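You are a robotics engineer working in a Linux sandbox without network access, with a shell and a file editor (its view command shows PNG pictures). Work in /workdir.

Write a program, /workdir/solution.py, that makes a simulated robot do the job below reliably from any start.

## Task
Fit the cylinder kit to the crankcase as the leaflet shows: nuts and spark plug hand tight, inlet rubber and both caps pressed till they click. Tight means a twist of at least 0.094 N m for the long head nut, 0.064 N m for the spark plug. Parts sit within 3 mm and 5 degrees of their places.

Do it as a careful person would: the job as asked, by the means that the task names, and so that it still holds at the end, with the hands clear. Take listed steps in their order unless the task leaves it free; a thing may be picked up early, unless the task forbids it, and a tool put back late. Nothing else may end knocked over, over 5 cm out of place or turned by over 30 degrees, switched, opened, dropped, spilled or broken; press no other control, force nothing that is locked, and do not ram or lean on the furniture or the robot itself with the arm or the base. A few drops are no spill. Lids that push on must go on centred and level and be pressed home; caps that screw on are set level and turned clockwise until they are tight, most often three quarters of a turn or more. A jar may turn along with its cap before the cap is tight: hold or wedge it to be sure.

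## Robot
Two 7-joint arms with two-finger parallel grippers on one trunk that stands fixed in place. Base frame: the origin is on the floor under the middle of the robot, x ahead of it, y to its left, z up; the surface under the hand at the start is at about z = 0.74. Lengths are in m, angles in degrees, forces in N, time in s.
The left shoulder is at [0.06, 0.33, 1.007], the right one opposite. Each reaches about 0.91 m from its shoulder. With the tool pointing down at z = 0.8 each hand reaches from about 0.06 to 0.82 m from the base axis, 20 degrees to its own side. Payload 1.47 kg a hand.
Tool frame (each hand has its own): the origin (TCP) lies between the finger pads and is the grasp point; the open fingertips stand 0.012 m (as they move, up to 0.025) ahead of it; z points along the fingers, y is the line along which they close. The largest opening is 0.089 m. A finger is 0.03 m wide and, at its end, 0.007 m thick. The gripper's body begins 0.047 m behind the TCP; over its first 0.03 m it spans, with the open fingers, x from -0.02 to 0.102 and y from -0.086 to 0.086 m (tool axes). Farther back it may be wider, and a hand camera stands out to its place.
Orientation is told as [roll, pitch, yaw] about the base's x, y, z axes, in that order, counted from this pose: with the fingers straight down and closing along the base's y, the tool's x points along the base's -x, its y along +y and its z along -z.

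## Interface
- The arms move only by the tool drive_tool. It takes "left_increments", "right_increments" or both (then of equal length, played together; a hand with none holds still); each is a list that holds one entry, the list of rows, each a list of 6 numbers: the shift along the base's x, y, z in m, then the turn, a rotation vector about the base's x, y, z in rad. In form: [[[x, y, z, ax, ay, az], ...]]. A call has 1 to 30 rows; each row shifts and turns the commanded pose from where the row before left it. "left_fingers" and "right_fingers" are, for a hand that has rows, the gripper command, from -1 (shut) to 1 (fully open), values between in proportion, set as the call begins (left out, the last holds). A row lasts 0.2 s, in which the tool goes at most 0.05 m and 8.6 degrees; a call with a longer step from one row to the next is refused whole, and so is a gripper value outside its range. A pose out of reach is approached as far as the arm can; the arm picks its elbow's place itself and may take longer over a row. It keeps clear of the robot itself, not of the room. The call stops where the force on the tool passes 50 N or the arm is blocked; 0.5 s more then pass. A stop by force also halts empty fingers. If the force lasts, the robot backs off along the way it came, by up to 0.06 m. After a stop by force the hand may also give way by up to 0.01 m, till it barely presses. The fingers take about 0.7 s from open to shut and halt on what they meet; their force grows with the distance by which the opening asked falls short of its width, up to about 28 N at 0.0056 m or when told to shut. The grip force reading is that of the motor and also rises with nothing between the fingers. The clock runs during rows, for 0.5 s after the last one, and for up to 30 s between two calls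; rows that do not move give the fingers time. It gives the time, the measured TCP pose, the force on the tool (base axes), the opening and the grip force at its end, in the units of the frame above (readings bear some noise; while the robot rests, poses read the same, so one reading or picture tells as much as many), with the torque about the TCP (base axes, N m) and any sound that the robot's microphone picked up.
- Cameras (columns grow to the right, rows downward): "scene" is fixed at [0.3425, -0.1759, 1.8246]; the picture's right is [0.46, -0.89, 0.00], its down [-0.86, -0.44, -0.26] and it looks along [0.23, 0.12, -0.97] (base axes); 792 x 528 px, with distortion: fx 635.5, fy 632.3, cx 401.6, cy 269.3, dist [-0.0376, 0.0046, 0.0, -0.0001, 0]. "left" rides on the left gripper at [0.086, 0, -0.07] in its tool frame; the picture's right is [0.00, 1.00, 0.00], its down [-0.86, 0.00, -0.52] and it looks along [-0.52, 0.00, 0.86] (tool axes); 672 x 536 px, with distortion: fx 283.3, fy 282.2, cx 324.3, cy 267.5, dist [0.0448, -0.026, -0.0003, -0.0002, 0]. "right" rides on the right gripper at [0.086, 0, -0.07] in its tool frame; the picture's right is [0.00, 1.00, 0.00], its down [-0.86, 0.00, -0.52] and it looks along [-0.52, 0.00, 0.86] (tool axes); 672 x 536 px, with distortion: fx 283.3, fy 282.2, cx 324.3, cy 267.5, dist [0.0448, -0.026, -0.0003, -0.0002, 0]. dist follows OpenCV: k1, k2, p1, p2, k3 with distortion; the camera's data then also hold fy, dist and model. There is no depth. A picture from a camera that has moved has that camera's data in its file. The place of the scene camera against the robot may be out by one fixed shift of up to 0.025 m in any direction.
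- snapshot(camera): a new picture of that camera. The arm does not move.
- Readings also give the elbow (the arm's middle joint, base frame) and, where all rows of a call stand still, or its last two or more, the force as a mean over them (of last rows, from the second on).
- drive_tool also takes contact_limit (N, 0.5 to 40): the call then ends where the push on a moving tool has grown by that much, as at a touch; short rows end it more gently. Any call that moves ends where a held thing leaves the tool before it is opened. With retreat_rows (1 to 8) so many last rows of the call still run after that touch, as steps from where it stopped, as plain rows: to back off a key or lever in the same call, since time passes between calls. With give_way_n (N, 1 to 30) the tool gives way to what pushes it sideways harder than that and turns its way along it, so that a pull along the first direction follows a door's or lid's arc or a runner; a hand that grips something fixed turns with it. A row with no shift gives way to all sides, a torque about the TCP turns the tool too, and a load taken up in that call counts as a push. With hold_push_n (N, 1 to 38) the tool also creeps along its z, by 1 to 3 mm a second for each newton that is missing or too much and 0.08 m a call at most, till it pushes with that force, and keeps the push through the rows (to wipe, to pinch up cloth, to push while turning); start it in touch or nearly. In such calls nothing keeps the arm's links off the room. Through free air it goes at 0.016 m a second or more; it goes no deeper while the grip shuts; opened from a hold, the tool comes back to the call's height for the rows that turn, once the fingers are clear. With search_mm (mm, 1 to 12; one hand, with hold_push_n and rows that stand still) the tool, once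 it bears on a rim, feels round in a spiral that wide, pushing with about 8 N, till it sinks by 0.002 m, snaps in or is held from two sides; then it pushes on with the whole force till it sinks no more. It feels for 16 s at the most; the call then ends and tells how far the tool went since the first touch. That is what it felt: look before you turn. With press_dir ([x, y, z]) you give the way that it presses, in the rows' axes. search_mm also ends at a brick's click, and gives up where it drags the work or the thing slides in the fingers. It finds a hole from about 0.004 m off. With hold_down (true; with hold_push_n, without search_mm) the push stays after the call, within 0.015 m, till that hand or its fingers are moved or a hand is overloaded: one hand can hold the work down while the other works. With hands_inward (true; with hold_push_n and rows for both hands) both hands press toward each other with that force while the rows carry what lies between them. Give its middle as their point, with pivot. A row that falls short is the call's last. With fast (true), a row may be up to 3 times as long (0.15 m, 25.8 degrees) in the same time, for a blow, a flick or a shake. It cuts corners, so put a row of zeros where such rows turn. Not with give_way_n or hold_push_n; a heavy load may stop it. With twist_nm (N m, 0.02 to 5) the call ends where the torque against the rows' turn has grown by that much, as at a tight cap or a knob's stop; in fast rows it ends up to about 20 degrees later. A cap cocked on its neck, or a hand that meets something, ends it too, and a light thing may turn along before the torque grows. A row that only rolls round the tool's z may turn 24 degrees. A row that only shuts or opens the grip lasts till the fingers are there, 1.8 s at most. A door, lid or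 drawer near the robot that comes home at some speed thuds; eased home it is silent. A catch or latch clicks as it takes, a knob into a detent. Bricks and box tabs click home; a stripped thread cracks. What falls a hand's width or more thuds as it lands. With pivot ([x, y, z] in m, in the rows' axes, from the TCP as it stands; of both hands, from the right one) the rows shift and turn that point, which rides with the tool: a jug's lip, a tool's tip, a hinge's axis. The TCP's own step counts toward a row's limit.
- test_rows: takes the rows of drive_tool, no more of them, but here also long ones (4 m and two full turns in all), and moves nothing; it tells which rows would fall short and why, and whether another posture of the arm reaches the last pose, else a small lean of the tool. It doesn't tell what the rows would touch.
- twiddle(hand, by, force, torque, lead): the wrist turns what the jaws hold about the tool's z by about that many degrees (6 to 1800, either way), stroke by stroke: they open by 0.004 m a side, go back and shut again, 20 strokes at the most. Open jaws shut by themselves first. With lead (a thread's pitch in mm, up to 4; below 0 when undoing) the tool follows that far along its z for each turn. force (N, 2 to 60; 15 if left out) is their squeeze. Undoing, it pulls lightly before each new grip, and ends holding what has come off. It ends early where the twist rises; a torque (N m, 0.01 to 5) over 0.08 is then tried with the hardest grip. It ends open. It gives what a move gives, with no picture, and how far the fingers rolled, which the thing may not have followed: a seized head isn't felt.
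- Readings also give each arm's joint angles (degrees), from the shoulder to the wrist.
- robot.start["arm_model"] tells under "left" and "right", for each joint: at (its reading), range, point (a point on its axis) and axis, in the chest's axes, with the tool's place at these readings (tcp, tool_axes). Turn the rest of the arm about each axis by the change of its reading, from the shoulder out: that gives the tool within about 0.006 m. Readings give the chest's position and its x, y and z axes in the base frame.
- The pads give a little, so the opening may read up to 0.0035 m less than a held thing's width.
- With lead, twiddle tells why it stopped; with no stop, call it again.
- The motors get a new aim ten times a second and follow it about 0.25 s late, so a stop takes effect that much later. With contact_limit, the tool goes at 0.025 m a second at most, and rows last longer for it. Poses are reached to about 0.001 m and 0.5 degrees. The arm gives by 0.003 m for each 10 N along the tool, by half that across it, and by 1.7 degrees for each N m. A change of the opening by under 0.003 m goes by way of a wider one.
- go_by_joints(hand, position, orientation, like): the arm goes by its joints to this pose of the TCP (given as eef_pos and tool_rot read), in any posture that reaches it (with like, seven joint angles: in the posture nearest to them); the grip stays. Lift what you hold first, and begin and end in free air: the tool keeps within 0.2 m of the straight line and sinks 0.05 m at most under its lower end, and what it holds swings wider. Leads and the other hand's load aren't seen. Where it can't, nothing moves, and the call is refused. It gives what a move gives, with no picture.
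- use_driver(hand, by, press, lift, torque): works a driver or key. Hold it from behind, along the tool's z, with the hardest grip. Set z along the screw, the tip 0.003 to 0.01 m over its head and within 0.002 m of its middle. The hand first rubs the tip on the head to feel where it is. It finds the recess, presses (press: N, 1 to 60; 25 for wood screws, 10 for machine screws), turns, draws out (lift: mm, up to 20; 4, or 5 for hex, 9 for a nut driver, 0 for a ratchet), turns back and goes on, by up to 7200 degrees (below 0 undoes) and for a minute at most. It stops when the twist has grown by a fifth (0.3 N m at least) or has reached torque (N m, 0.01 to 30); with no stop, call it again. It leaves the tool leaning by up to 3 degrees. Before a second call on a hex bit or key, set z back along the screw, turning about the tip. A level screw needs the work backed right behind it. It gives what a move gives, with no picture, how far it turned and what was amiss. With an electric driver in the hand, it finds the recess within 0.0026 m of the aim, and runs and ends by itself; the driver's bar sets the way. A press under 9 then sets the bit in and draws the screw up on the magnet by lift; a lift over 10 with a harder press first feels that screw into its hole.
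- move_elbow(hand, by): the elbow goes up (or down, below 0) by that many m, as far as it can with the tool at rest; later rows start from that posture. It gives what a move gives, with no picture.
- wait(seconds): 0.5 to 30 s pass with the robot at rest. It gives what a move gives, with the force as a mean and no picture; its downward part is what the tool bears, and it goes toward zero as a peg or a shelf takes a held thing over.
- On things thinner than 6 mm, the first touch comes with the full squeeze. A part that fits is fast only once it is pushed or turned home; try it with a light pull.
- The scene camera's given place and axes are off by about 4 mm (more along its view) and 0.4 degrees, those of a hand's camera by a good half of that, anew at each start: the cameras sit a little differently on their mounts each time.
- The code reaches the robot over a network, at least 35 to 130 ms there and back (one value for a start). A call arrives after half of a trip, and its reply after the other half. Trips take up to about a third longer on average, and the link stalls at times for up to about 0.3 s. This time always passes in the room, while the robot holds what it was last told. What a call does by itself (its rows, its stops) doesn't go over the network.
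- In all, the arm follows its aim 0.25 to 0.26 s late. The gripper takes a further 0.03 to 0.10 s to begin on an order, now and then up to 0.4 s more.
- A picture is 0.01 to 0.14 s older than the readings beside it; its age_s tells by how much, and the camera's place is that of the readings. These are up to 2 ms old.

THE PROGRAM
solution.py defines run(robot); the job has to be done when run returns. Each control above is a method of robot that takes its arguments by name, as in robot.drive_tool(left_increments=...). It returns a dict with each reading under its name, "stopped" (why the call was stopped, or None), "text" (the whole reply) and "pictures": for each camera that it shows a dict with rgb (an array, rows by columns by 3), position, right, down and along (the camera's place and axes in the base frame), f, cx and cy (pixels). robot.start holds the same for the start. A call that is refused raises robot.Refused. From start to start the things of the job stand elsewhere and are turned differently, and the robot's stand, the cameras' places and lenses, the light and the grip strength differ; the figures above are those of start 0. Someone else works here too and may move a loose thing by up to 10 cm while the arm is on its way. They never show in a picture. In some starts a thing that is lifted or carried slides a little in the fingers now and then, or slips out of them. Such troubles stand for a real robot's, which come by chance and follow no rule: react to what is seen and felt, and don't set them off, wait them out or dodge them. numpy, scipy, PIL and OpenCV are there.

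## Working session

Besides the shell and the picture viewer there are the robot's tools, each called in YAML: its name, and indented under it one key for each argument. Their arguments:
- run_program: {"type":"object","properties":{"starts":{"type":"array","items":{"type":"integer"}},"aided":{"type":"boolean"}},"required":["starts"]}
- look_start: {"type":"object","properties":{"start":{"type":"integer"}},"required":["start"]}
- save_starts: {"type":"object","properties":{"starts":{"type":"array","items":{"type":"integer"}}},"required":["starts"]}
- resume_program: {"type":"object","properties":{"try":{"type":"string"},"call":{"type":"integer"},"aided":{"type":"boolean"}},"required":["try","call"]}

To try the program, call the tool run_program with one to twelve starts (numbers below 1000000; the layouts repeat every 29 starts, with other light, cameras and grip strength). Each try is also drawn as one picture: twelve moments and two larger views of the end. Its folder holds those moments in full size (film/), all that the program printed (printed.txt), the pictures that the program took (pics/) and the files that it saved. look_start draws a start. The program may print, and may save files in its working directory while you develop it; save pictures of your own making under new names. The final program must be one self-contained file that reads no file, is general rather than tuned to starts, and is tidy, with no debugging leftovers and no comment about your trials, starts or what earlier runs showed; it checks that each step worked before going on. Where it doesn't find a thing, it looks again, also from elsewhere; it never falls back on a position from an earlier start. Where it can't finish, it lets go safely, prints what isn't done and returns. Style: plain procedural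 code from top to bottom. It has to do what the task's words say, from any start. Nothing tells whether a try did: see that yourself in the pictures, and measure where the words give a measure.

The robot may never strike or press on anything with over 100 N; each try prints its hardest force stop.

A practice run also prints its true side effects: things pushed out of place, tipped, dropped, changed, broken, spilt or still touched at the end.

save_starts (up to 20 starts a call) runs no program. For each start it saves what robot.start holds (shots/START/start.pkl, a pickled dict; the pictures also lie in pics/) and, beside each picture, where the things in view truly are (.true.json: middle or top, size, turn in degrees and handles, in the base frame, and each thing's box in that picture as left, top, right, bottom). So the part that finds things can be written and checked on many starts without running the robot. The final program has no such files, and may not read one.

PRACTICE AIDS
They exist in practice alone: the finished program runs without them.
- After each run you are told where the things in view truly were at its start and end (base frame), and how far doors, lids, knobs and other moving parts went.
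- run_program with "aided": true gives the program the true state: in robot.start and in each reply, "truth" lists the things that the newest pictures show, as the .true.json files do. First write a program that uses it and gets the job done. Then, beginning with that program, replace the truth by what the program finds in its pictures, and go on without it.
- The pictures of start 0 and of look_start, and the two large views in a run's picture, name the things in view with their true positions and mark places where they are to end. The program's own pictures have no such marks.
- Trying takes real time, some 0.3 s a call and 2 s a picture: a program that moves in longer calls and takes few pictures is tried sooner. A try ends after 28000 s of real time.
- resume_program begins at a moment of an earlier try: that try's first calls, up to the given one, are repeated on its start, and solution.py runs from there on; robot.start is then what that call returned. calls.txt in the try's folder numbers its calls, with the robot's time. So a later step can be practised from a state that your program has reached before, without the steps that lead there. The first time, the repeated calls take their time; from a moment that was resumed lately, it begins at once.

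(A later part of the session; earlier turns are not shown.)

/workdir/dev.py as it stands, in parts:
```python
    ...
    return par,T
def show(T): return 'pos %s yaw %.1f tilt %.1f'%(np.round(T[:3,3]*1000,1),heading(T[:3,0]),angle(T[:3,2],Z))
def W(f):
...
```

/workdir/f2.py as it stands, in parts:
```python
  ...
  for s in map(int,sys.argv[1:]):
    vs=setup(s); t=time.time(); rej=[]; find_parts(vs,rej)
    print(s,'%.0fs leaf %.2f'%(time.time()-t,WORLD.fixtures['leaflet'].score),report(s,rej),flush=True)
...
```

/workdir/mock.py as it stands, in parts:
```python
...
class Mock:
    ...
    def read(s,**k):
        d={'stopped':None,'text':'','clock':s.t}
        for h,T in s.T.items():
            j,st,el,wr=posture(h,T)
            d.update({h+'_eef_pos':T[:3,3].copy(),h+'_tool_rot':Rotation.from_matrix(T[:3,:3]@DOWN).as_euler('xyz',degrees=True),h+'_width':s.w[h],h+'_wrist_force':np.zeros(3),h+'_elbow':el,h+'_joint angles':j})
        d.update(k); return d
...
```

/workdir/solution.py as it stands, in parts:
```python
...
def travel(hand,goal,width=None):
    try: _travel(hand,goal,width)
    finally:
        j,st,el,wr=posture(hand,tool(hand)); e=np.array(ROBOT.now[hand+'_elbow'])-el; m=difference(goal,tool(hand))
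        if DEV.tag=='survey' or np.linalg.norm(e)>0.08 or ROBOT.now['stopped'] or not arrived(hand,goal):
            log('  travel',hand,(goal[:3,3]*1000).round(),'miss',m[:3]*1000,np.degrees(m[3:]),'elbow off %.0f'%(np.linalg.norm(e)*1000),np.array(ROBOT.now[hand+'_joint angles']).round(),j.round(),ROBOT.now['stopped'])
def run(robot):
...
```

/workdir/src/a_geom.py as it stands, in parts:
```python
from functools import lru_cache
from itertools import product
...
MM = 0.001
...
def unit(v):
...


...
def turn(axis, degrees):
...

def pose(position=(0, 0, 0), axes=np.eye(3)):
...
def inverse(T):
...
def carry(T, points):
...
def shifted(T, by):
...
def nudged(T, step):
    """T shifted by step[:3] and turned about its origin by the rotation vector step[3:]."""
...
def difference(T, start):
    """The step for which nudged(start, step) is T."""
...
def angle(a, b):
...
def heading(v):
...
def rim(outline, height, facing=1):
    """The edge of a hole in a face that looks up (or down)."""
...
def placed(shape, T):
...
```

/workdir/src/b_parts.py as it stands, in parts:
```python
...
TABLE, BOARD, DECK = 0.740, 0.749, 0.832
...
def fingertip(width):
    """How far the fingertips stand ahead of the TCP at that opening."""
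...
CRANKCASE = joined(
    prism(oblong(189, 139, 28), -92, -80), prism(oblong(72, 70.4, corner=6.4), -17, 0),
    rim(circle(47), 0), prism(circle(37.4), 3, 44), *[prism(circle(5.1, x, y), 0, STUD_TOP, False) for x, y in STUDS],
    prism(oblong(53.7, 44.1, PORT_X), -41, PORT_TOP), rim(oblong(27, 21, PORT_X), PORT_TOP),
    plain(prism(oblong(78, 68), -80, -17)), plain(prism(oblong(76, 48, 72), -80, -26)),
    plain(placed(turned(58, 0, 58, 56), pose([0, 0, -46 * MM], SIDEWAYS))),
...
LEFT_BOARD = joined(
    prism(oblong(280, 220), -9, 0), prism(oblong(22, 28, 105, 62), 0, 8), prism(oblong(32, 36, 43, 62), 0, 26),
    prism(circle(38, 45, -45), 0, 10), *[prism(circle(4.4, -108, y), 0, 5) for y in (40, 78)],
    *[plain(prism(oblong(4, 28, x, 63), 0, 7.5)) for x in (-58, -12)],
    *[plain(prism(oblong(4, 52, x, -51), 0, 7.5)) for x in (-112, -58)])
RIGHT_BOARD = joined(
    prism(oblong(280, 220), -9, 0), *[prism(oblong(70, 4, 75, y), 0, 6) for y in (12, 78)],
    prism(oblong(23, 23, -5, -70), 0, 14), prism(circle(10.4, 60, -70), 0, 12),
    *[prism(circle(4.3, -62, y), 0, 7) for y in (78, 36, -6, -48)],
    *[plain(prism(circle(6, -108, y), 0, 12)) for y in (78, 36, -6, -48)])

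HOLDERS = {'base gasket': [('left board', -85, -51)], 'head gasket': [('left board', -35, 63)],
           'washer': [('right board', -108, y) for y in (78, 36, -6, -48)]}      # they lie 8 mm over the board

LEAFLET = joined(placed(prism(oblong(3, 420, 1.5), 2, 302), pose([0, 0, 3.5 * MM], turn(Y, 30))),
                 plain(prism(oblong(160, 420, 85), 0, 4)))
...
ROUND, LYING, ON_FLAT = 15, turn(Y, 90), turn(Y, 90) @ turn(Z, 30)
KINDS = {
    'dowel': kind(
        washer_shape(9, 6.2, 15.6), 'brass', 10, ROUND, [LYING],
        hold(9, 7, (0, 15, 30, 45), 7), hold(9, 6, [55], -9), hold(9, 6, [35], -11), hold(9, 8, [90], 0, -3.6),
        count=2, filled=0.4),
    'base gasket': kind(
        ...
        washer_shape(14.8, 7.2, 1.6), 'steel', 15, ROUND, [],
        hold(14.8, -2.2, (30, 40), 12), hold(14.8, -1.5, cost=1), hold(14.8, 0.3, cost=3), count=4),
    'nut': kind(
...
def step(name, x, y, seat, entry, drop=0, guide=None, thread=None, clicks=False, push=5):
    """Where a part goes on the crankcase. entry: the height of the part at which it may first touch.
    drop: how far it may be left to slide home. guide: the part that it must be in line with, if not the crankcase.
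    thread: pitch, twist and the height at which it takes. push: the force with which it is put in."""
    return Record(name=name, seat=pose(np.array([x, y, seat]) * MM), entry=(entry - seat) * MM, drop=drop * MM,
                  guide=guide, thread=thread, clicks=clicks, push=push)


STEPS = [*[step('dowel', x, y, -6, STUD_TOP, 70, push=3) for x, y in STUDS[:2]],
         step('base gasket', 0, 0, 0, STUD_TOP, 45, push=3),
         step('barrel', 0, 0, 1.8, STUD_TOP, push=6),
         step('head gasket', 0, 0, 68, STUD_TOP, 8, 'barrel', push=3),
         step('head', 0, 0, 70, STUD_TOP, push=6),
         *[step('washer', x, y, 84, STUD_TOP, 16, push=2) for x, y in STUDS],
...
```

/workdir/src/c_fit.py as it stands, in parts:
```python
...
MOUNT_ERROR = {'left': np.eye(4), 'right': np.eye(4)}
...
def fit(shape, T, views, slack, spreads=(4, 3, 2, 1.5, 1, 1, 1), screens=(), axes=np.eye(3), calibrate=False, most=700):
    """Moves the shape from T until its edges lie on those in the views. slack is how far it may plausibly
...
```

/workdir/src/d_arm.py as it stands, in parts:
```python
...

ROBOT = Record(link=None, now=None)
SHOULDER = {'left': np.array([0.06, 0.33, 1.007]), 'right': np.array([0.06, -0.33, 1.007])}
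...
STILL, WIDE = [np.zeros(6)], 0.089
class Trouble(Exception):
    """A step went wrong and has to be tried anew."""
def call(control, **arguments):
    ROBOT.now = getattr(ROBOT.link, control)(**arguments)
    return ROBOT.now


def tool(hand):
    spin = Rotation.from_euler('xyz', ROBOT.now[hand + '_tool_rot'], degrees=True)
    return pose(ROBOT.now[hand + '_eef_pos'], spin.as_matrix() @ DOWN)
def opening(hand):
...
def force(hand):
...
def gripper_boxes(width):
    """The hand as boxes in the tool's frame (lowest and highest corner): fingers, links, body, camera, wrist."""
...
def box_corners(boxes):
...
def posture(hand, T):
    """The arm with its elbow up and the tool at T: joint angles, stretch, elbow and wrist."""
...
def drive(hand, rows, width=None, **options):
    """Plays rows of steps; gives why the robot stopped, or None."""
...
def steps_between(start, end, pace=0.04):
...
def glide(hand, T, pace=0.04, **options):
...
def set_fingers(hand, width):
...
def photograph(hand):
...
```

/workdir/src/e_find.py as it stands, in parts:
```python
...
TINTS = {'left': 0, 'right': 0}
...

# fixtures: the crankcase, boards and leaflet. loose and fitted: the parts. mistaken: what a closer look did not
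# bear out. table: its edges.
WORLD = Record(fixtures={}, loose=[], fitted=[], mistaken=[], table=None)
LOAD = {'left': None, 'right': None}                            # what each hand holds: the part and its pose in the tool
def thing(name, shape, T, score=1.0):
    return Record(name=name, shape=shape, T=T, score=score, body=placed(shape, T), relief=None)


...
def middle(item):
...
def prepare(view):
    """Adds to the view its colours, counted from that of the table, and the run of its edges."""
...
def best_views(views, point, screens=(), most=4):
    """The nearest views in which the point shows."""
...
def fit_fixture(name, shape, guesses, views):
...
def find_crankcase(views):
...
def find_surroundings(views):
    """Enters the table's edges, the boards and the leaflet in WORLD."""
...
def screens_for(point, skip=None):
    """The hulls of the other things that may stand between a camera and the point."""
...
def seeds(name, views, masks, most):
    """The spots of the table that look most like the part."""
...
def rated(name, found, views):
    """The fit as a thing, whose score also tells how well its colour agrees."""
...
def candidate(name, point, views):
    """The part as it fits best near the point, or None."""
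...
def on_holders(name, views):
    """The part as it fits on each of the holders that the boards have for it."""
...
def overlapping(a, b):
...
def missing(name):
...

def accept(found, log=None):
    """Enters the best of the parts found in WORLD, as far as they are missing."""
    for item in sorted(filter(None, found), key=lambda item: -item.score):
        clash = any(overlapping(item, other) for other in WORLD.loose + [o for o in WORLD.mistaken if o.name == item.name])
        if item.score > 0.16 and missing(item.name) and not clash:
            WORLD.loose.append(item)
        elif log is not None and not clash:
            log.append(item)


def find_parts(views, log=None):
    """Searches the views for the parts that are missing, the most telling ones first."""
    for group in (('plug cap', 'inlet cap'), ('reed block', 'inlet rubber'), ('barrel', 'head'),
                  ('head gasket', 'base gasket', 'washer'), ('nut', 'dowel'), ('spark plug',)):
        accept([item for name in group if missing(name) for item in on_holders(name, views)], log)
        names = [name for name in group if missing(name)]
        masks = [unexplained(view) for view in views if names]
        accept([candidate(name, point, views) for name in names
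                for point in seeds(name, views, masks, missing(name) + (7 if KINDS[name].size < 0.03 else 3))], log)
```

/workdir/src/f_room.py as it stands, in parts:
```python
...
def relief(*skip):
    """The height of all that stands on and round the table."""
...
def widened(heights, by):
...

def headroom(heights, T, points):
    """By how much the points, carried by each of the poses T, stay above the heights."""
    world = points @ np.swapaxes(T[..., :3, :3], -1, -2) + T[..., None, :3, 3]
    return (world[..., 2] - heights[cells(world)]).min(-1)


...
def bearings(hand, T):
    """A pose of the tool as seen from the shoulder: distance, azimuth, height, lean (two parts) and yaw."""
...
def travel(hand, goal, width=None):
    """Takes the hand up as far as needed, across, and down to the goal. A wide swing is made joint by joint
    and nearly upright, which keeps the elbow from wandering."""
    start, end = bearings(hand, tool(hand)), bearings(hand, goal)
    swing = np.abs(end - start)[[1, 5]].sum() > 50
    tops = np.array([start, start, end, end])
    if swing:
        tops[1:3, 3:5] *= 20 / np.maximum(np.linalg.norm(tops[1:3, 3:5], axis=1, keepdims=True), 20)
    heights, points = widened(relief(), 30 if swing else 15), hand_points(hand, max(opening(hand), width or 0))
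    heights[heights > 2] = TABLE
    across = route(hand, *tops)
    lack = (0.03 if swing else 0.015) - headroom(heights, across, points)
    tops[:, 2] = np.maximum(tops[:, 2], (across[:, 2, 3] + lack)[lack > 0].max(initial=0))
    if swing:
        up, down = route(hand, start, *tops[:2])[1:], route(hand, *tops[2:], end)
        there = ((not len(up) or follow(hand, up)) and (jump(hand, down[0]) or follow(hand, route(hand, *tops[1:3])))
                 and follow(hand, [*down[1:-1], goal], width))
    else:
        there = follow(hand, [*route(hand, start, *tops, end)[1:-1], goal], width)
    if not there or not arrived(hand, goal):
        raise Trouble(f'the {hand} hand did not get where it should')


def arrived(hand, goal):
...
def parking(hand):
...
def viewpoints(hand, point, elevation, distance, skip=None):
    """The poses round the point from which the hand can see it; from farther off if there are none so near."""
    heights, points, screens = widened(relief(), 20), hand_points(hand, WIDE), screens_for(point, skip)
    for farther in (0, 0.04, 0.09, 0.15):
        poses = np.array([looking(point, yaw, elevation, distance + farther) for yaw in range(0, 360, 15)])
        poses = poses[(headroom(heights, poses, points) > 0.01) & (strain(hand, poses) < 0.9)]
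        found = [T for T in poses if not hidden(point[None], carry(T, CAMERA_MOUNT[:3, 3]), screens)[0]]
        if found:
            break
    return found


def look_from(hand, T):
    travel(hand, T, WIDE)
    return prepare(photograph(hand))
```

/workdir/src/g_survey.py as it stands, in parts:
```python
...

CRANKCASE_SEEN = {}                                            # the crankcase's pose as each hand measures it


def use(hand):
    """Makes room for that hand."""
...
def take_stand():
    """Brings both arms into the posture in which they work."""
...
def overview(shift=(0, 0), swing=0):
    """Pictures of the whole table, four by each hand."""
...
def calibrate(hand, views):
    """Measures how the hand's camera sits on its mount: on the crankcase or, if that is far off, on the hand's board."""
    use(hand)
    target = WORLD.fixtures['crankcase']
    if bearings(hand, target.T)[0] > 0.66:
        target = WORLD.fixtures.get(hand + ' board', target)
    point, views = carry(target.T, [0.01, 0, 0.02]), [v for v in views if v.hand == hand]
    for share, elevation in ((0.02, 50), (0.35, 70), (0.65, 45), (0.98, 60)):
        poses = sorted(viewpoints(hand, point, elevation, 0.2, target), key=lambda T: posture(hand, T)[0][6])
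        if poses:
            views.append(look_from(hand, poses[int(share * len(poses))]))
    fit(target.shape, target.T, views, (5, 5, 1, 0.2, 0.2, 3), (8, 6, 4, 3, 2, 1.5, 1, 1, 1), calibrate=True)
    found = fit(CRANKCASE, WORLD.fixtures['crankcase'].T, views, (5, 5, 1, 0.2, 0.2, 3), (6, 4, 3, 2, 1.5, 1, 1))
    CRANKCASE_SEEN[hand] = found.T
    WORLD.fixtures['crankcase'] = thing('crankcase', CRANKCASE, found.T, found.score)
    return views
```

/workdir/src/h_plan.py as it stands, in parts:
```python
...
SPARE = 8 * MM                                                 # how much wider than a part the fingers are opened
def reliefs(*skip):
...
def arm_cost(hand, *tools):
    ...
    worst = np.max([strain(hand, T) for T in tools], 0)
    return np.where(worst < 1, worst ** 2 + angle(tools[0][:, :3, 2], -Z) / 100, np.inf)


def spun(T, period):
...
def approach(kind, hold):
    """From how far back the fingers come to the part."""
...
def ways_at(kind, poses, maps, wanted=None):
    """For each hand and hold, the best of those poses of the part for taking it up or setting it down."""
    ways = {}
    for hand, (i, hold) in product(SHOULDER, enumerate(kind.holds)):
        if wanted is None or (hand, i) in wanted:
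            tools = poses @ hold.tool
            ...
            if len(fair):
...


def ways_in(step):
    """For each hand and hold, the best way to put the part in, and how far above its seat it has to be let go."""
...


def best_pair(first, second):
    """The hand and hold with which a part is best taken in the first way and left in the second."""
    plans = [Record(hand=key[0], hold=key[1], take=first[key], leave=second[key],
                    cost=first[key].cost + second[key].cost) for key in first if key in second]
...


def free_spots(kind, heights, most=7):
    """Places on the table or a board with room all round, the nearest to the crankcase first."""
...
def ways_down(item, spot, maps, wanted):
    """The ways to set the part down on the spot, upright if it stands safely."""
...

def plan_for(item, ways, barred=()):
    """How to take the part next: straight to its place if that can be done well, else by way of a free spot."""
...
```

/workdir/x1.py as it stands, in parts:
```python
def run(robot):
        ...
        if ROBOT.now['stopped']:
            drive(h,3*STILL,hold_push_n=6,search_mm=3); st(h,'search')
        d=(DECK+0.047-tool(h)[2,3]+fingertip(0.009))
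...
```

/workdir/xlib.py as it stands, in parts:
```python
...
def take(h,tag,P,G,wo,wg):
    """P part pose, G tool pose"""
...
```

```bash
cd /workdir && python3 - <<'EOF'
import re
def sub(f,a,b,n=1):
    s=open(f).read(); assert a in s,(f,a); open(f,'w').write(s.replace(a,b) if n==0 else s.replace(a,b,n))
sub('src/a_geom.py','from functools import','from collections import Counter\nfrom functools import')
sub('src/d_arm.py',"ROBOT = Record(link=None, now=None)","ROBOT = Record(link=None, now=None, clicked=False)")
sub('src/d_arm.py',"""    ROBOT.now = getattr(ROBOT.link, control)(**arguments)
    return ROBOT.now
""","""    ROBOT.now = getattr(ROBOT.link, control)(**arguments)
    ROBOT.clicked |= 'snap' in ROBOT.now['text'] or 'click' in ROBOT.now['text']
    if 'left the tool' in (ROBOT.now['stopped'] or ''):
        raise Trouble('the part slipped from the fingers')
    return ROBOT.now
""")
sub('src/e_find.py',"return Record(name=name, shape=shape, T=T, score=score, body=placed(shape, T), relief=None)","return Record(name=name, shape=shape, T=T, score=score, body=placed(shape, T), relief=None, views=[])")
sub('src/e_find.py',"""# bear out. table: its edges.
WORLD = Record(fixtures={}, loose=[], fitted=[], mistaken=[], table=None)""","""# bear out. table: its edges. lost: the hand and the place at which a part last went missing.
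WORLD = Record(fixtures={}, loose=[], fitted=[], mistaken=[], table=None, lost=None)""")
sub('src/e_find.py',"""def accept(found, log=None):
    \"\"\"Enters the best of the parts found in WORLD, as far as they are missing.\"\"\"
""","""def accept(found):
    \"\"\"Enters the best of the parts found in WORLD, as far as they are missing.\"\"\"
""")
sub('src/e_find.py',"""        elif log is not None and not clash:
            log.append(item)
""","")
sub('src/e_find.py',"def find_parts(views, log=None):","def find_parts(views):")
sub('src/e_find.py',"on_holders(name, views)], log)","on_holders(name, views)])")
sub('src/e_find.py',"else 3))], log)","else 3))])")
sub('f2.py',"find_parts(vs,rej)","find_parts(vs)")
sub('src/f_room.py',"def headroom(heights, T, points):","""def skyline(by):
    \"\"\"The widened relief, with room above the table for a part that stands where it is not known to.\"\"\"
    return np.maximum(widened(relief(), by), TABLE + 0.07)


def headroom(heights, T, points):""")
sub('src/f_room.py',"widened(relief(), 30 if swing else 15)","skyline(30 if swing else 15)")
sub('src/f_room.py',"heights, points, screens = widened(relief(), 20)","heights, points, screens = skyline(20)")
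sub('src/h_plan.py',"angle(tools[0][:, :3, 2], -Z) / 100","angle(tools[0][:, :3, 2], -Z) / 40")
sub('src/b_parts.py',"hold(14.8, -1.5, cost=1), hold(14.8, 0.3, cost=3)","hold(14.8, -1.5, cost=2), hold(14.8, 0.3, cost=4)")
sub('src/h_plan.py',"def ways_in(step):","def ways_in(step, holds):")
sub('src/h_plan.py',"""    for hand, (i, hold) in product(SHOULDER, enumerate(kind.holds)):
        tools = WORLD.fixtures""","""    for hand, (i, hold) in product(SHOULDER, enumerate(holds)):
        tools = WORLD.fixtures""")
s=open('src/h_plan.py').read(); i=s.index('def plan_for')
open('src/h_plan.py','w').write(s[:i]+'''def plan_for(item, ways, tried):
    """How to take the part next: straight to its place if that can be done well, else by way of a free spot.
    What has been tried before costs more, and so does a hand that has yet to look at the part."""
    kind, maps = KINDS[item.name], reliefs(item)
    takes = ways_at(kind, spun(item.T, kind.symmetry), maps)
    for (hand, i), way in takes.items():
        way.cost += 0.7 * tried[hand, i] + 0.5 * (not seen_by(hand, item))
    plans = [best_pair(takes, ways)]
    if plans[0]:
        plans[0].direct = True
    if takes and (not plans[0] or plans[0].cost > 5):
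        for spot in free_spots(kind, relief(item)):
            plan = best_pair(takes, ways_down(item, spot, maps, takes))
            if plan:
                onward = best_pair(ways_at(kind, spun(plan.leave.T, kind.symmetry), maps, ways), ways)
                plan.direct, plan.cost = False, plan.cost + 2 + (onward.cost if onward else 20)
                plans.append(plan)
    best = min(filter(None, plans), key=lambda plan: plan.cost, default=None)
    if best:
        best.item, best.hold = item, kind.holds[best.index]
    return best


def seen_by(hand, item):
    return any(view.hand == hand for view in item.views)
''')
sub('src/h_plan.py',"Record(hand=key[0], hold=key[1],","Record(hand=key[0], index=key[1],")
sub('src/g_survey.py','''    WORLD.fixtures['crankcase'] = thing('crankcase', CRANKCASE, found.T, found.score)
    return views
''','''    WORLD.fixtures['crankcase'] = thing('crankcase', CRANKCASE, found.T, found.score)
    return views


def survey():
    """Finds the crankcase, what stands round it and the parts."""
    views = []
    for shift, swing in OVERVIEWS:
        views += overview(shift, swing)
        crankcase = find_crankcase(views)
        if crankcase:
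            break
    else:
        raise Trouble('the crankcase was not found')
    WORLD.fixtures['crankcase'] = crankcase
    find_surroundings(views)
    views = calibrate('right', views) + calibrate('left', views)
    for name, item in WORLD.fixtures.items():
        WORLD.fixtures[name] = fit_fixture(name, item.shape, [item.T], views)
    find_parts(views)


def close_views(hand, point, yaw, distance, skip=None):
    """Two pictures of the point from different sides, the second nearer to that yaw of the hand."""
    views = []
    for aside, elevation in ((95, 50), (45, 68), (70, 38), (0, 28)):
        poses = viewpoints(hand, point, elevation, distance, skip) if len(views) < 2 else []
        if poses:
            wanted = yaw + (aside if yaw < 180 else -aside)
            views.append(look_from(hand, min(poses, key=lambda T: abs(bearings(hand, T)[5] - wanted))))
    return views


def search(name):
    """Looks for a missing part: round the place where it went missing, then all over the table."""
    if WORLD.lost:
        (hand, point), WORLD.lost = WORLD.lost, None
        use(hand)
        point = np.r_[point[:2], BOARD]
        find_parts(close_views(hand, point, 60, 0.28) + close_views(hand, point, 300, 0.28))
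    views = []
    for shift, swing in OVERVIEWS[::-1]:
        if missing(name):
            views += overview(shift, swing)
            find_parts(views)
    if missing(name):
        WORLD.mistaken.clear()
        find_parts(views)
''')
sub('src/g_survey.py',"as each hand measures it\n","as each hand measures it\nOVERVIEWS = (((0, 0), 0), ((-0.04, 0.07), -25), ((0.04, -0.06), 20))      # shift and swing of the cameras\n")
EOF
cat > src/i_handle.py <<'EOF'
# ---------------------------------------------------------------- taking up and setting down

SQUEEZE = 6.5 * MM                                             # how far inside a part's width the fingers are sent


def forget(item):
    WORLD.loose = [other for other in WORLD.loose if other is not item]


def measured(item, views):
    """The part as the views show it, near where it was last seen. One that barely seems to lean stands level."""
    kind, screens = KINDS[item.name], screens_for(middle(item), item)
    spin = 0.01 if kind.symmetry == ROUND else 8
    found = fit(kind.shape, item.T, views, (3, 3, 3, 6, 6, spin), screens=screens, axes=item.T[:3, :3])
    if angle(found.T[:3, 2], Z) < (7 if kind.size < 0.03 else 2.5):
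        level = pose(found.T[:3, 3], turn(Z, heading(found.T[:3, 0])))
        found = fit(kind.shape, level, views, (3, 3, 3, 0.01, 0.01, spin), (2, 1.5, 1, 1), screens)
    return rated(item.name, found, views)


def look_closely(plan):
    """Measures the part afresh. If it is not clearly where it was, whatever is most like it nearby takes its place."""
    item, hand, point = plan.item, plan.hand, middle(plan.item)
    use(hand)
    views = close_views(hand, point, bearings(hand, plan.take.T @ plan.hold.tool)[5], 0.18, item)
    if not views:
        raise Trouble(f'the {item.name} cannot be seen from near by')
    forget(item)
    found = [measured(item, views), candidate(item.name, point, views)]
    if max(other.score for other in found if other) < 0.4:
        found += [candidate(item.name, spot, views) for spot in seeds(item.name, views, list(map(unexplained, views)), 5)]
    known = len(WORLD.loose)
    accept([measured(other, views) for other in found if other and other.score > 0.1])
    for other in WORLD.loose[known:]:
        other.views = views if np.linalg.norm(middle(other) - point) < 0.04 else []
    if len(WORLD.loose) == known:
        WORLD.mistaken.append(item)
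        WORLD.lost = hand, point


def line_up(hand, goal, back, **options):
    """Comes to the goal from back, in stages. Each corrects a smaller share of what is amiss,
    so that the arm's scatter averages out."""
    for stage in range(4):
        here = tool(hand)
        miss = difference(shifted(goal, back * (1 - stage / 4)), here)
        aim = shifted(nudged(here, miss / (stage + 1)), -back / 4)
        if drive(hand, steps_between(here, aim, 3 * MM) + STILL, **options):
            break


def lower(hand, depth, push, pace=MM):
    """Goes straight down; tells whether a push of that force stopped it."""
    rows = max(round(depth / pace), 1)
    return bool(drive(hand, [np.r_[-depth / rows * Z, 0, 0, 0]] * rows + STILL, contact_limit=push))


def lift(hand, height):
    glide(hand, shifted(tool(hand), height * Z), 0.008)


def holding(hand):
    return abs(opening(hand) - LOAD[hand].hold.width + MM) < 4 * MM


def take_up(plan):
    """Takes the part as planned, after a last look at it from just behind."""
    item, hand, hold = plan.item, plan.hand, plan.hold
    grip, back = inverse(item.T) @ plan.take.T @ hold.tool, approach(KINDS[item.name], hold)
    use(hand)
    travel(hand, item.T @ grip @ pose([0, 0, -back]), min(hold.width + SPARE, WIDE))
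    view, views, item.views = prepare(photograph(hand)), item.views, []
    seen, screens = measured(item, [*views, view]), screens_for(middle(item), item)
    if best_views([view], middle(item), screens) and not still_there(seen, view, screens):
        raise Trouble(f'the {item.name} is no longer where it was')
    goal = seen.T @ grip
    line_up(hand, goal, -back * goal[:3, 2], contact_limit=5)
    off = difference(inverse(tool(hand)) @ goal, np.eye(4))
    if np.linalg.norm(off[:3]) > 2.5 * MM:
        glide(hand, goal @ pose([0, 0, -back]), 0.008)
        raise Trouble(f'the fingers met something on their way to the {item.name}')
    set_fingers(hand, hold.width - SQUEEZE)
    off = difference(inverse(tool(hand)) @ goal, np.eye(4)) * [1, 0, 1, 0, 1, 0]
    LOAD[hand] = Record(item=item, hold=hold, T=nudged(np.eye(4), off) @ inverse(hold.tool), origin=goal @ inverse(hold.tool))
    if not holding(hand):
        LOAD[hand] = None
        set_fingers(hand, hold.width + SPARE)
        glide(hand, goal @ pose([0, 0, -back]), 0.008)
        raise Trouble(f'the fingers missed the {item.name}')
    forget(item)
    lift(hand, 0.025)


def still_there(item, view, screens):
    return rated(item.name, fit(item.shape, item.T, [view], (0.3,) * 6, (1.5, 1), screens), [view]).score > 0.1


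def held(hand):
    """The pose of the part in the hand."""
    return tool(hand) @ LOAD[hand].T


def check_load(hand, view):
    """Measures how far the part has slid or swung between the pads."""
    load = LOAD[hand]
    if not holding(hand):
        raise Trouble('the part slipped from the fingers')
    pads = tool(hand) @ pose([0, 0, fingertip(load.hold.width) - 5 * MM])
    own = inverse(pads) @ held(hand)
    shape, across = placed(load.item.shape, own), unit(np.cross(pads[:3, 1], Z))
    axes, screens = np.c_[across, pads[:3, 1], np.cross(across, pads[:3, 1])], screens_for(held(hand)[:3, 3])
    fits = [fit(shape, shifted(pads, -slid * MM * Z), [view], (0.7, 0.15, 2, 0.2, 4, 0.2), (3, 2, 1.5, 1, 1, 1), screens, axes)
            for slid in (0, 3, 6)]
    best = max(fits, key=lambda found: found.evidence * (1.1 if found is fits[0] else 1))
    if best.score > 0.12:
        load.T = inverse(tool(hand)) @ best.T @ own


def let_go(hand):
    """Opens the fingers and draws them up clear of the part."""
    load = LOAD[hand]
    tips = carry(tool(hand), box_corners(gripper_boxes(load.hold.width)[:2]))[..., 2].min()
    top = carry(held(hand), np.vstack(load.item.shape.corners))[:, 2].max()
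    LOAD[hand] = None
    set_fingers(hand, min(load.hold.width + SPARE, WIDE))
    lift(hand, min(top - tips + 0.012, 0.045))


def set_down(hand, T):
    """Sets the part down, feeling for what it is to stand on."""
    item = LOAD[hand].item
    travel(hand, shifted(T, 0.03 * Z) @ inverse(LOAD[hand].T))
    check_load(hand, photograph(hand))
    line_up(hand, shifted(T, 6 * MM * Z) @ inverse(LOAD[hand].T), 0.024 * Z, contact_limit=5)
    lower(hand, 8 * MM, 3)
    WORLD.loose.append(thing(item.name, item.shape, held(hand)))
    let_go(hand)


def free_hands():
    """After trouble: puts what a hand still holds back where it came from, and notes what has gone."""
    for hand, load in LOAD.items():
        if load:
            try:
                if holding(hand):
                    set_down(hand, load.origin)
            except Trouble:
                if holding(hand):
                    lower(hand, 0.3, 4, 3 * MM)
                    let_go(hand)
            if not any(item.name == load.item.name and overlapping(item, thing(item.name, item.shape, load.origin))
                       for item in WORLD.loose):
                LOAD[hand], WORLD.lost = None, (hand, (tool(hand) @ load.T)[:3, 3])
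EOF
cat > src/j_insert.py <<'EOF'
# ---------------------------------------------------------------- putting a part in

HOVER = 12 * MM                                                # how far over its first touch a part is lined up


def seat_of(step, hand, view=None):
    """The part's place as that hand measures it: on the crankcase, in line with the part that guides it."""
    crankcase = CRANKCASE_SEEN[hand]
    guide = next((item for item in WORLD.fitted if item.name == step.guide), None)
    if not guide:
        return crankcase @ step.seat
    T = crankcase @ guide.on_crankcase
    if view:
        screens = [*screens_for(T[:3, 3], guide), *placed(LOAD[hand].item.shape, held(hand)).hulls]
        T = fit(guide.shape, T, [view], (0.3, 0.3, 0.05, 0.05, 0.05, 0.5), (2, 1.5, 1, 1), screens).T
    return shifted(crankcase @ step.seat, (T[:3, 3] - crankcase[:3, 3]) * [1, 1, 0])


def feel_in(hand, push):
    """Feels round for the hole under a part that bears on a rim."""
    drive(hand, 3 * STILL, hold_push_n=max(push, 4), search_mm=3, press_dir=[0, 0, -1])


def sink(hand, step, seat, rise):
    """Lowers the part till it is that far over its seat, feeling its way where it catches. Gives the height reached."""
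    height = lambda: held(hand)[2, 3] - seat[2, 3]
    for attempt in range(4):
        before = height()
        for level, pace in ((step.entry - 6 * MM, MM), (rise + 0.02, 2.5 * MM), (rise - (0 if rise else 2 * MM), MM)):
            depth = height() - max(level, rise - (0 if rise else 2 * MM))
            if depth > 0.5 * MM and lower(hand, depth, step.push, pace):
                break
        if height() < rise + 1.3 * MM or height() < min(step.drop, step.entry - 4 * MM) or attempt == 3:
            break
        if attempt > 1 and height() > before - MM:
            break
        feel_in(hand, step.push)
    return height()


def screw_in(hand, thread):
    """Turns what is between the fingers until it is tight; tells whether it got so."""
    for _ in range(4):
        if call('twiddle', hand=hand, by=1800, lead=thread.pitch, force=15, torque=thread.twist)['stopped']:
            break
    return 'torque asked for' in (ROBOT.now['stopped'] or '')


def put_in(step, plan):
    """Takes the held part to its place and fits it. Tells whether it was felt or heard to be fast there."""
    hand, load = plan.hand, LOAD[plan.hand]
    spin = inverse(step.seat) @ plan.leave.T
    travel(hand, shifted(seat_of(step, hand) @ spin, (step.entry + HOVER) * Z) @ inverse(load.T))
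    view = photograph(hand)
    check_load(hand, view)
    seat = seat_of(step, hand, view) @ spin
    line_up(hand, shifted(seat, (step.entry + 2 * MM) * Z) @ inverse(load.T), (HOVER - 2 * MM) * Z)
    ROBOT.clicked, fast = False, True
    height = sink(hand, step, seat, step.thread.start if step.thread else plan.leave.rise)
    if height > max(plan.leave.rise + 1.3 * MM, step.entry - 1.2 * MM):
        raise Trouble(f'the {step.name} does not go in')
    if step.clicks and not ROBOT.clicked:
        lower(hand, 6 * MM, 16)
    if step.clicks:
        fast = ROBOT.clicked
    if step.thread:
        fast = screw_in(hand, step.thread)
    let_go(hand)
    return fast


def sighted(step, seat, views):
    """The best fit of the part at or over its place."""
    kind, screens = KINDS[step.name], screens_for(seat[:3, 3])
    heights = np.arange(0, min(step.entry, 12 * MM) + MM, 3 * MM)
    guesses = [shifted(seat, height * Z) @ pose(axes=turn(Z, yaw))
               for height in heights for yaw in ((0, 20, 40) if step.thread else (0,))]
    return max((fit(kind.shape, T, views, (0.5, 0.5, 2, 3, 3, 4), (2, 1.5, 1, 1, 1), screens) for T in guesses),
               key=lambda found: found.evidence)


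def seated(found, seat):
    return found.score > 0.2 and abs(found.T[2, 3] - seat[2, 3]) < 1.8 * MM and angle(found.T[:3, 2], Z) < 4


def inspect(step, hand):
    """Looks at the part's place, from where the hand is and then, in doubt, from two more sides."""
    seat, kind = seat_of(step, hand), KINDS[step.name]
    point = carry(seat, np.vstack(kind.shape.corners)[:, 2].max() * Z)
    views = [prepare(photograph(hand))]
    found = sighted(step, seat, views)
    if not seated(found, seat) or found.score < 0.4:
        views += close_views(hand, point, bearings(hand, tool(hand))[5], 0.17)
        found = sighted(step, seat, views)
    item = thing(step.name, kind.shape, found.T, found.score)
    item.seated, item.on_crankcase = seated(found, seat), inverse(CRANKCASE_SEEN[hand]) @ found.T
    return item
EOF
cat > src/k_main.py <<'EOF'
# ---------------------------------------------------------------- the job

def choose(step, tried):
    """The best plan for any loose part of the kind that the step needs."""
    ways = ways_in(step, KINDS[step.name].holds)
    plans = [plan_for(item, ways, tried) for item in WORLD.loose if item.name == step.name]
    if not any(plans):
        raise Trouble(f'no way was found to take up the {step.name}')
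    return min(filter(None, plans), key=lambda plan: plan.cost)


def advance(step, tried):
    """Does the next thing that the step needs; tells whether that completed it."""
    if missing(step.name):
        search(step.name)
    plan = choose(step, tried)
    if not seen_by(plan.hand, plan.item):
        look_closely(plan)
        return False
    tried[plan.hand, plan.index] += 1
    take_up(plan)
    if not plan.direct:
        set_down(plan.hand, plan.leave.T)
        return False
    fast = put_in(step, plan)
    item = inspect(step, plan.hand)
    WORLD.fitted.append(item)
    return True


def fit_part(step):
    tried = Counter()
    for _ in range(10):
        try:
            if advance(step, tried):
                return
        except Trouble as trouble:
            print(f'{trouble}; trying again')
            free_hands()
    raise Trouble(f'the {step.name} could not be fitted')


def run(robot):
    ROBOT.link, ROBOT.now = robot, robot.start
    try:
        take_stand()
        survey()
        for step in STEPS:
            fit_part(step)
    except Trouble as trouble:
        print(f'Stopped: {trouble}. Not fitted:', ', '.join(step.name for step in STEPS[len(WORLD.fitted):]))
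    for hand in SHOULDER:
        travel(hand, parking(hand))
EOF
cat > hook.py <<'EOF'

# ---- development hooks (not part of the solution)
import pickle, time, re
np.set_printoptions(precision=1,suppress=True,linewidth=200)
DEV=Record(f=None,n=0,tag='',save=True,calls=0)
def log(*a):
    if DEV.f is None: DEV.f=open('log.txt','w')
    print('%4.0f'%(ROBOT.now.get('clock',0) if ROBOT.now else 0),*a,file=DEV.f,flush=True)
def show(T): return '%s y%.0f t%.1f'%(np.round(T[:3,3]*1000,1),heading(T[:3,0]),angle(T[:3,2],Z))
def mmdeg(d): return d*np.repeat([1000,57.3],3)
def _wrap(name):
    def deco(f):
        orig=globals()[name]; globals()[name]=lambda *a,**k: f(orig,*a,**k)
    return deco
def _bare(i): return Record(name=i.name,T=i.T,score=i.score,on_crankcase=getattr(i,'on_crankcase',None))
def _state():
    return dict(fixtures={k:_bare(v) for k,v in WORLD.fixtures.items()},loose=[_bare(i) for i in WORLD.loose],fitted=[_bare(i) for i in WORLD.fitted],table=WORLD.table,mount=dict(MOUNT_ERROR),seen=dict(CRANKCASE_SEEN),tints=dict(TINTS),calls=DEV.calls)
@_wrap('photograph')
def _(o,hand):
    view=o(hand); DEV.n+=1; DEV.calls+=1; view.name='%03d'%DEV.n
    ok,jpg=cv2.imencode('.png',view.rgb.astype(np.uint8),[cv2.IMWRITE_PNG_COMPRESSION,1]); L=LOAD[hand]
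    st=_state(); st.pop('tints')
    pickle.dump(dict(png=jpg,hand=hand,given=view.given,focal=view.focal,centre=view.centre,dist=view.dist,width=opening(hand),mount=MOUNT_ERROR[hand],tag=DEV.tag,state=st,load=L and (L.item.name,L.T,L.hold)),open(view.name+'.pkl','wb'))
    return view
@_wrap('call')
def _(o,control,**a):
    DEV.calls+=1
    try: return o(control,**a)
    finally:
        t=ROBOT.now['text']; st=ROBOT.now['stopped']; h=re.findall(r'heard: [^\n]*',t)
        if h or (st and 'as much as was asked' not in st and 'search_mm' not in a and control!='twiddle'): log('   !',control,h,(st or '')[:110])
        if control=='twiddle': log('   twiddle',ROBOT.now.get('fingers rolled'),ROBOT.now.get('strokes'),(st or '')[:70],'z %.1f'%((tool(a['hand'])[2,3]-DECK)*1000))
@_wrap('travel')
def _(o,hand,goal,width=None):
    try: o(hand,goal,width)
    finally:
        j,st,el,wr=posture(hand,tool(hand)); e=np.array(ROBOT.now[hand+'_elbow'])-el; m=difference(goal,tool(hand))
        if np.linalg.norm(e)>0.12 or ROBOT.now['stopped'] or not arrived(hand,goal):
            log('   travel',hand,(goal[:3,3]*1000).round(),'miss',mmdeg(m),'elbow off %.0f'%(np.linalg.norm(e)*1000),np.array(ROBOT.now[hand+'_joint angles']).round(),j.round())
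@_wrap('survey')
def _(o):
    o(); log('survey',' '.join('%s %.2f'%(k[:5],v.score) for k,v in WORLD.fixtures.items()),'|',' '.join('%s %.0f'%(i.name.split()[-1][:4],i.score*100) for i in WORLD.loose),'| missing',[n for n in KINDS if missing(n)],'| L-R',mmdeg(difference(CRANKCASE_SEEN['left'],CRANKCASE_SEEN['right']))[[0,1,2,5]])
@_wrap('search')
def _(o,name):
    n=DEV.n; o(name); log('  search',name,'views',n+1,DEV.n,'missing',[n for n in KINDS if missing(n)])
@_wrap('fit_part')
def _(o,step):
    k=[i for i,s in enumerate(STEPS) if s is step][0]; log('==',k,step.name,'call',DEV.calls); pickle.dump(_state(),open('state%02d.pk'%k,'wb')); o(step)
@_wrap('look_closely')
def _(o,plan):
    o(plan); new=[i for i in WORLD.loose if i.name==plan.item.name][-1:]
    log('  look',plan.hand[0],'#%d'%DEV.n,'was %.2f'%plan.item.score,*['now %.2f %s moved %s'%(i.score,show(i.T),(middle(i)-middle(plan.item))*1000) for i in new],'LOST' if WORLD.lost else '')
@_wrap('still_there')
def _(o,item,view,screens):
    DEV.still=rated(item.name, fit(item.shape, item.T, [view], (0.3,) * 6, (1.5, 1), screens), [view]).score; return o(item,view,screens)
@_wrap('take_up')
def _(o,plan):
    DEV.still=-1; h=plan.hand; tl=lambda T: angle((T@plan.hold.tool)[:3,2],-Z)
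    log('  plan',h[0],'hold',plan.index,'cost %.1f tilt %.0f>%.0f'%(plan.cost,tl(plan.take.T),tl(plan.leave.T)),'rise %.0f'%(plan.leave.rise*1e3) if plan.direct else 'STAGE '+show(plan.leave.T))
    try: o(plan)
    finally:
        L=LOAD[h]; log('  take #%d still %.2f w %.1f'%(DEV.n,DEV.still,opening(h)*1000),*(['shift',(L.origin[:3,3]-plan.take.T[:3,3])*1000,'off',mmdeg(difference(L.T@L.hold.tool,np.eye(4)))[[0,2,4]]] if L else []))
@_wrap('check_load')
def _(o,hand,view):
    a=LOAD[hand].T; o(hand,view); log('  load #%d slid'%DEV.n,mmdeg(difference(LOAD[hand].T,a))[[0,1,2,4]],'w %.1f'%(opening(hand)*1000))
@_wrap('seat_of')
def _(o,step,hand,view=None):
    T=o(step,hand,view)
    if view:
        c=CRANKCASE_SEEN[hand]; f=fit(CRANKCASE,c,[view],(1,1,.05,.02,.02,.3),(2,1.5,1,1),[*screens_for(c[:3,3],WORLD.fixtures['crankcase']),*placed(LOAD[hand].item.shape,held(hand)).hulls])
        log('  seat guide',(T[:2,3]-(c@step.seat)[:2,3])*1000,'crankcase here',((f.T@step.seat)[:2,3]-(c@step.seat)[:2,3])*1000,'%.2f'%f.score); DEV.seat=T
    return T
def _where(hand):
    return '%s F %s'%((held(hand)[:3,3]-DEV.seat[:3,3])*1000,force(hand)) if LOAD[hand] and hasattr(DEV,'seat') else ''
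@_wrap('lower')
def _(o,hand,depth,push,pace=MM):
    r=o(hand,depth,push,pace); log('   lower %.0f'%(depth*1000),'STOP' if r else '',_where(hand)); return r
@_wrap('feel_in')
def _(o,hand,push):
    o(hand,push); log('   feel',_where(hand),(ROBOT.now['stopped'] or '')[30:90])
@_wrap('sighted')
def _(o,step,seat,views):
    f=o(step,seat,views); log('  sight #%d n%d %.2f'%(DEV.n,len(views),f.score),(f.T[:3,3]-seat[:3,3])*1000,'tilt %.1f'%angle(f.T[:3,2],Z),'ok' if seated(f,seat) else 'NOT SEATED'); return f
@_wrap('put_in')
def _(o,step,plan):
    r=o(step,plan)
    if not r: log('  NOT FAST')
    return r
_print=print
def print(*a,**k):
    if 'file' not in k: log('PRINT',*a)
    else: _print(*a,**k)
def restore(path):
    s=pickle.load(open(path,'rb')); shapes={'crankcase':CRANKCASE,'left board':LEFT_BOARD,'right board':RIGHT_BOARD,'leaflet':LEAFLET,**{k:v.shape for k,v in KINDS.items()}}
    def full(b):
        t=thing(b.name,shapes[b.name],b.T,b.score); t.on_crankcase=b.on_crankcase; return t
    WORLD.fixtures={k:full(v) for k,v in s['fixtures'].items()}; WORLD.loose=list(map(full,s['loose'])); WORLD.fitted=list(map(full,s['fitted'])); WORLD.table=s['table']
    MOUNT_ERROR.update(s['mount']); CRANKCASE_SEEN.update(s['seen']); TINTS.update(s['tints']); DEV.calls=s['calls']
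EOF
cat > p1.py <<'EOF'
from dev import *
def load(s):
    Wd,M=pickle.load(open(f'w/{s}.pkl','rb')); WORLD.fixtures,WORLD.loose,WORLD.table,WORLD.fitted=Wd.fixtures,Wd.loose,Wd.table,[]
    for i in WORLD.loose: i.views=[]; i.shape=KINDS[i.name].shape
def tilt(T,h): return angle((T@h.tool)[:3,2],-Z)
if __name__=='__main__':
  for s in map(int,sys.argv[1:]):
    load(s); t=time.time(); out=[]
    for st in STEPS:
        k=KINDS[st.name]; o=st.name.split()[-1][:3]+':'
        for hop in range(3):
            try: p=choose(st,Counter())
            except Trouble:
                o+='FAIL' if any(i.name==st.name for i in WORLD.loose) else '-'; forget(next((j for j in WORLD.loose if j.name==st.name),None)); break
            forget(p.item); h=p.hold
            o+='%s%.1f'%(p.hand[0].upper(),p.cost)+('/%.0f,%.0f'%(tilt(p.take.T,h),tilt(p.leave.T,h)) if max(tilt(p.take.T,h),tilt(p.leave.T,h))>9 else '')
            if p.direct: o+='^%.0f'%(p.leave.rise*1e3) if p.leave.rise>0 else ''; break
            WORLD.loose.append(thing(st.name,k.shape,p.leave.T)); o+='>'
        WORLD.fitted.append(thing(st.name,k.shape,WORLD.fixtures['crankcase'].T@st.seat)); out.append(o)
    print(s,'%.0fs'%(time.time()-t),' '.join(out),flush=True)
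EOF
export OMP_NUM_THREADS=1 OPENBLAS_NUM_THREADS=1; (python3 p1.py 29 31 34 35 36 38 39 > o1.txt 2>&1 &  python3 p1.py 40 41 45 47 50 52 55 > o2.txt 2>&1; wait); cat o1.txt o2.txt
```

```text
29 12s dow:L2.2^24 dow:L2.2^24 gas:L1.7^32 bar:L1.1 gas:L0.6^2 hea:R1.3 was:L2.8/30,30^8 was:R2.8/30,30^8 was:L2.8/30,30^8 was:R2.8/30,30^8 nut:R0.5 nut:L0.6 nut:R0.6 nut:R1.1 plu:R1.0 cap:R0.5 blo:L23.9/45,10>L22.6>L22.5> rub:L1.2/15,15 cap:R1.9/16,15
31 8s dow:L2.3^24 dow:L4.7/30,30^37 gas:L1.7^32 bar:L1.1 gas:L0.6^2 hea:R1.3/9,0 was:L2.8/30,30^8 was:L2.8/30,30^8 was:L2.8/30,30^8 was:L3.3/40,40^8 nut:L0.5 nut:R0.6 nut:L0.5 nut:L0.6 plu:R0.5 cap:R4.1/2,90 blo:L1.9/16,15^3 rub:L1.2/14,15 cap:L1.2
34 20s dow:L2.2^24 dow:L2.2^24 gas:L2.9^32 bar:L1.1 gas:L0.6^2 hea:R1.9/27,30 was:L2.8/30,30^8 was:R2.8/30,30^8 was:L2.8/30,30^8 was:L2.8/30,30^8 nut:L0.6 nut:L0.6 nut:R2.5>L0.5 nut:L6.3/34,35>L0.5 plu:R2.6>L0.5 cap:R2.1/16,15 blo:L22.5>L22.5>L22.5> rub:R1.4/15,15 cap:L1.5/14,0
35 9s dow:L2.2^24 dow:L2.2^24 gas:R1.7^32 bar:FAIL gas:L0.6^2 hea:R1.2 was:L2.8/30,30^8 was:R2.8/30,30^8 was:R2.8/30,30^8 was:R2.8/30,30^8 nut:R0.5 nut:R0.6 nut:L0.6 nut:R1.1 plu:R0.5 cap:L0.5 blo:L1.3/15,15^3 rub:L1.5/4,35 cap:L1.1
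36 23s dow:L2.3^24 dow:L3.3/19,15^40 gas:L2.3^32 bar:L1.1 gas:L0.6^2 hea:L1.3 was:L2.8/30,30^8 was:L2.8/30,30^8 was:L2.8/30,30^8 was:L2.8/30,30^8 nut:L0.6 nut:L0.5 nut:L0.6 nut:R2.5>L0.5 plu:FAIL cap:L0.5 blo:L23.9/45,10>L22.5>L22.5> rub:L4.6/12,35>R1.5/15,15 cap:L1.5/16,0
38 8s dow:L2.2^24 dow:L2.3^24 gas:L1.8^32 bar:L1.1 gas:L0.6^2 hea:L1.2 was:L2.8/30,30^8 was:L2.8/30,30^8 was:L2.8/30,30^8 was:L2.8/30,30^8 nut:L0.5 nut:L0.6 nut:L0.5 nut:R0.6 plu:R0.5 cap:L0.5 blo:L1.5/15,15^3 rub:L1.2/14,15 cap:L1.7
39 9s dow:L2.2^24 dow:R2.8^24 gas:L1.7^32 bar:L1.7 gas:L0.6^2 hea:R1.1 was:R2.8/30,30^8 was:L2.8/30,30^8 was:L2.8/30,30^8 was:L2.8/30,30^8 nut:L0.5 nut:R0.6 nut:R0.5 nut:L0.5 plu:L0.5 cap:R0.5 blo:FAIL rub:L1.3/15,15 cap:R1.2
40 7s dow:L2.2^24 dow:L3.0^24 gas:L1.7^32 bar:L1.1 gas:L0.6^2 hea:R1.2 was:L2.8/30,30^8 was:R2.8/30,30^8 was:L2.8/30,30^8 was:R2.8/30,30^8 nut:L0.5 nut:L0.5 nut:R0.6 nut:R0.8 plu:L1.1 cap:R2.8/2,90 blo:L1.3/16,15^3 rub:L1.2/15,15 cap:L1.1
41 13s dow:L2.2^24 dow:L2.2^24 gas:L2.3^32 bar:L1.1 gas:L0.6^2 hea:R1.9/26,30 was:L2.8/30,30^8 was:R2.8/30,30^8 was:R2.8/30,30^8 was:R2.8/30,30^8 nut:R0.5 nut:R0.6 nut:L5.7/45,35>L0.5 nut:R8.0/56,35>L0.5 plu:R3.3/15,15>L0.5 cap:R1.3/15,15 blo:L1.3/14,15^3 rub:L1.7/15,15 cap:R1.8/14,15
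45 10s dow:L2.2^24 dow:FAIL gas:L1.7^32 bar:L1.1 gas:L0.6^2 hea:R1.3 was:R2.8/30,30^8 was:R2.8/30,30^8 was:L2.8/30,30^8 was:L2.8/30,30^8 nut:L0.5 nut:R0.5 nut:R1.1 nut:L6.1/52,35>R0.5 plu:R0.5 cap:R0.5 blo:L1.3/15,15^3 rub:L2.1/21,15 cap:R1.1
47 8s dow:R2.2^24 dow:R2.2^24 gas:L1.7^32 bar:L1.1 gas:L0.6^2 hea:R1.3/9,0 was:R2.8/30,30^8 was:R2.8/30,30^8 was:R2.8/30,30^8 was:R2.8/30,30^8 nut:R0.5 nut:R0.6 nut:R0.6 nut:FAIL plu:R0.5 cap:R0.5 blo:R1.3/15,15^3 rub:L1.2/14,15 cap:R1.1
50 12s dow:L2.2^24 dow:L2.2^24 gas:L1.7^32 bar:L1.1 gas:L0.6^2 hea:R1.1 was:L2.8/30,30^8 was:L2.8/30,30^8 was:L2.8/30,30^8 was:R2.9/30,30^8 nut:R0.7 nut:R0.5 nut:R0.7 nut:L3.3/16,15>R0.5 plu:FAIL cap:L0.5 blo:L3.3/30,30^5 rub:L1.2/15,15 cap:L2.6/16,15
52 18s dow:L2.2^24 dow:L2.3^24 gas:FAIL bar:L1.1 gas:L0.6^2 hea:L1.3 was:L2.8/30,30^8 was:L2.8/30,30^8 was:L3.0/30,30^8 was:L3.3/40,40^8 nut:L0.5 nut:L1.2 nut:R3.3/15,15>L0.5 nut:L3.9/15,15>L0.5 plu:R2.5>L0.5 cap:L0.5 blo:L1.3/14,15^3 rub:L2.1/14,15 cap:FAIL
55 8s dow:R2.2^24 dow:L4.4/30,30^36 gas:R1.8^32 bar:L1.4/13,0 gas:L0.6^2 hea:L1.4/11,0 was:L2.8/30,30^8 was:R2.8/30,30^8 was:R2.8/30,30^8 was:L2.8/30,30^8 nut:L0.5 nut:R0.5 nut:L0.5 nut:R0.6 plu:R0.6 cap:R0.5 blo:FAIL rub:R1.2/15,15 cap:R1.1
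```

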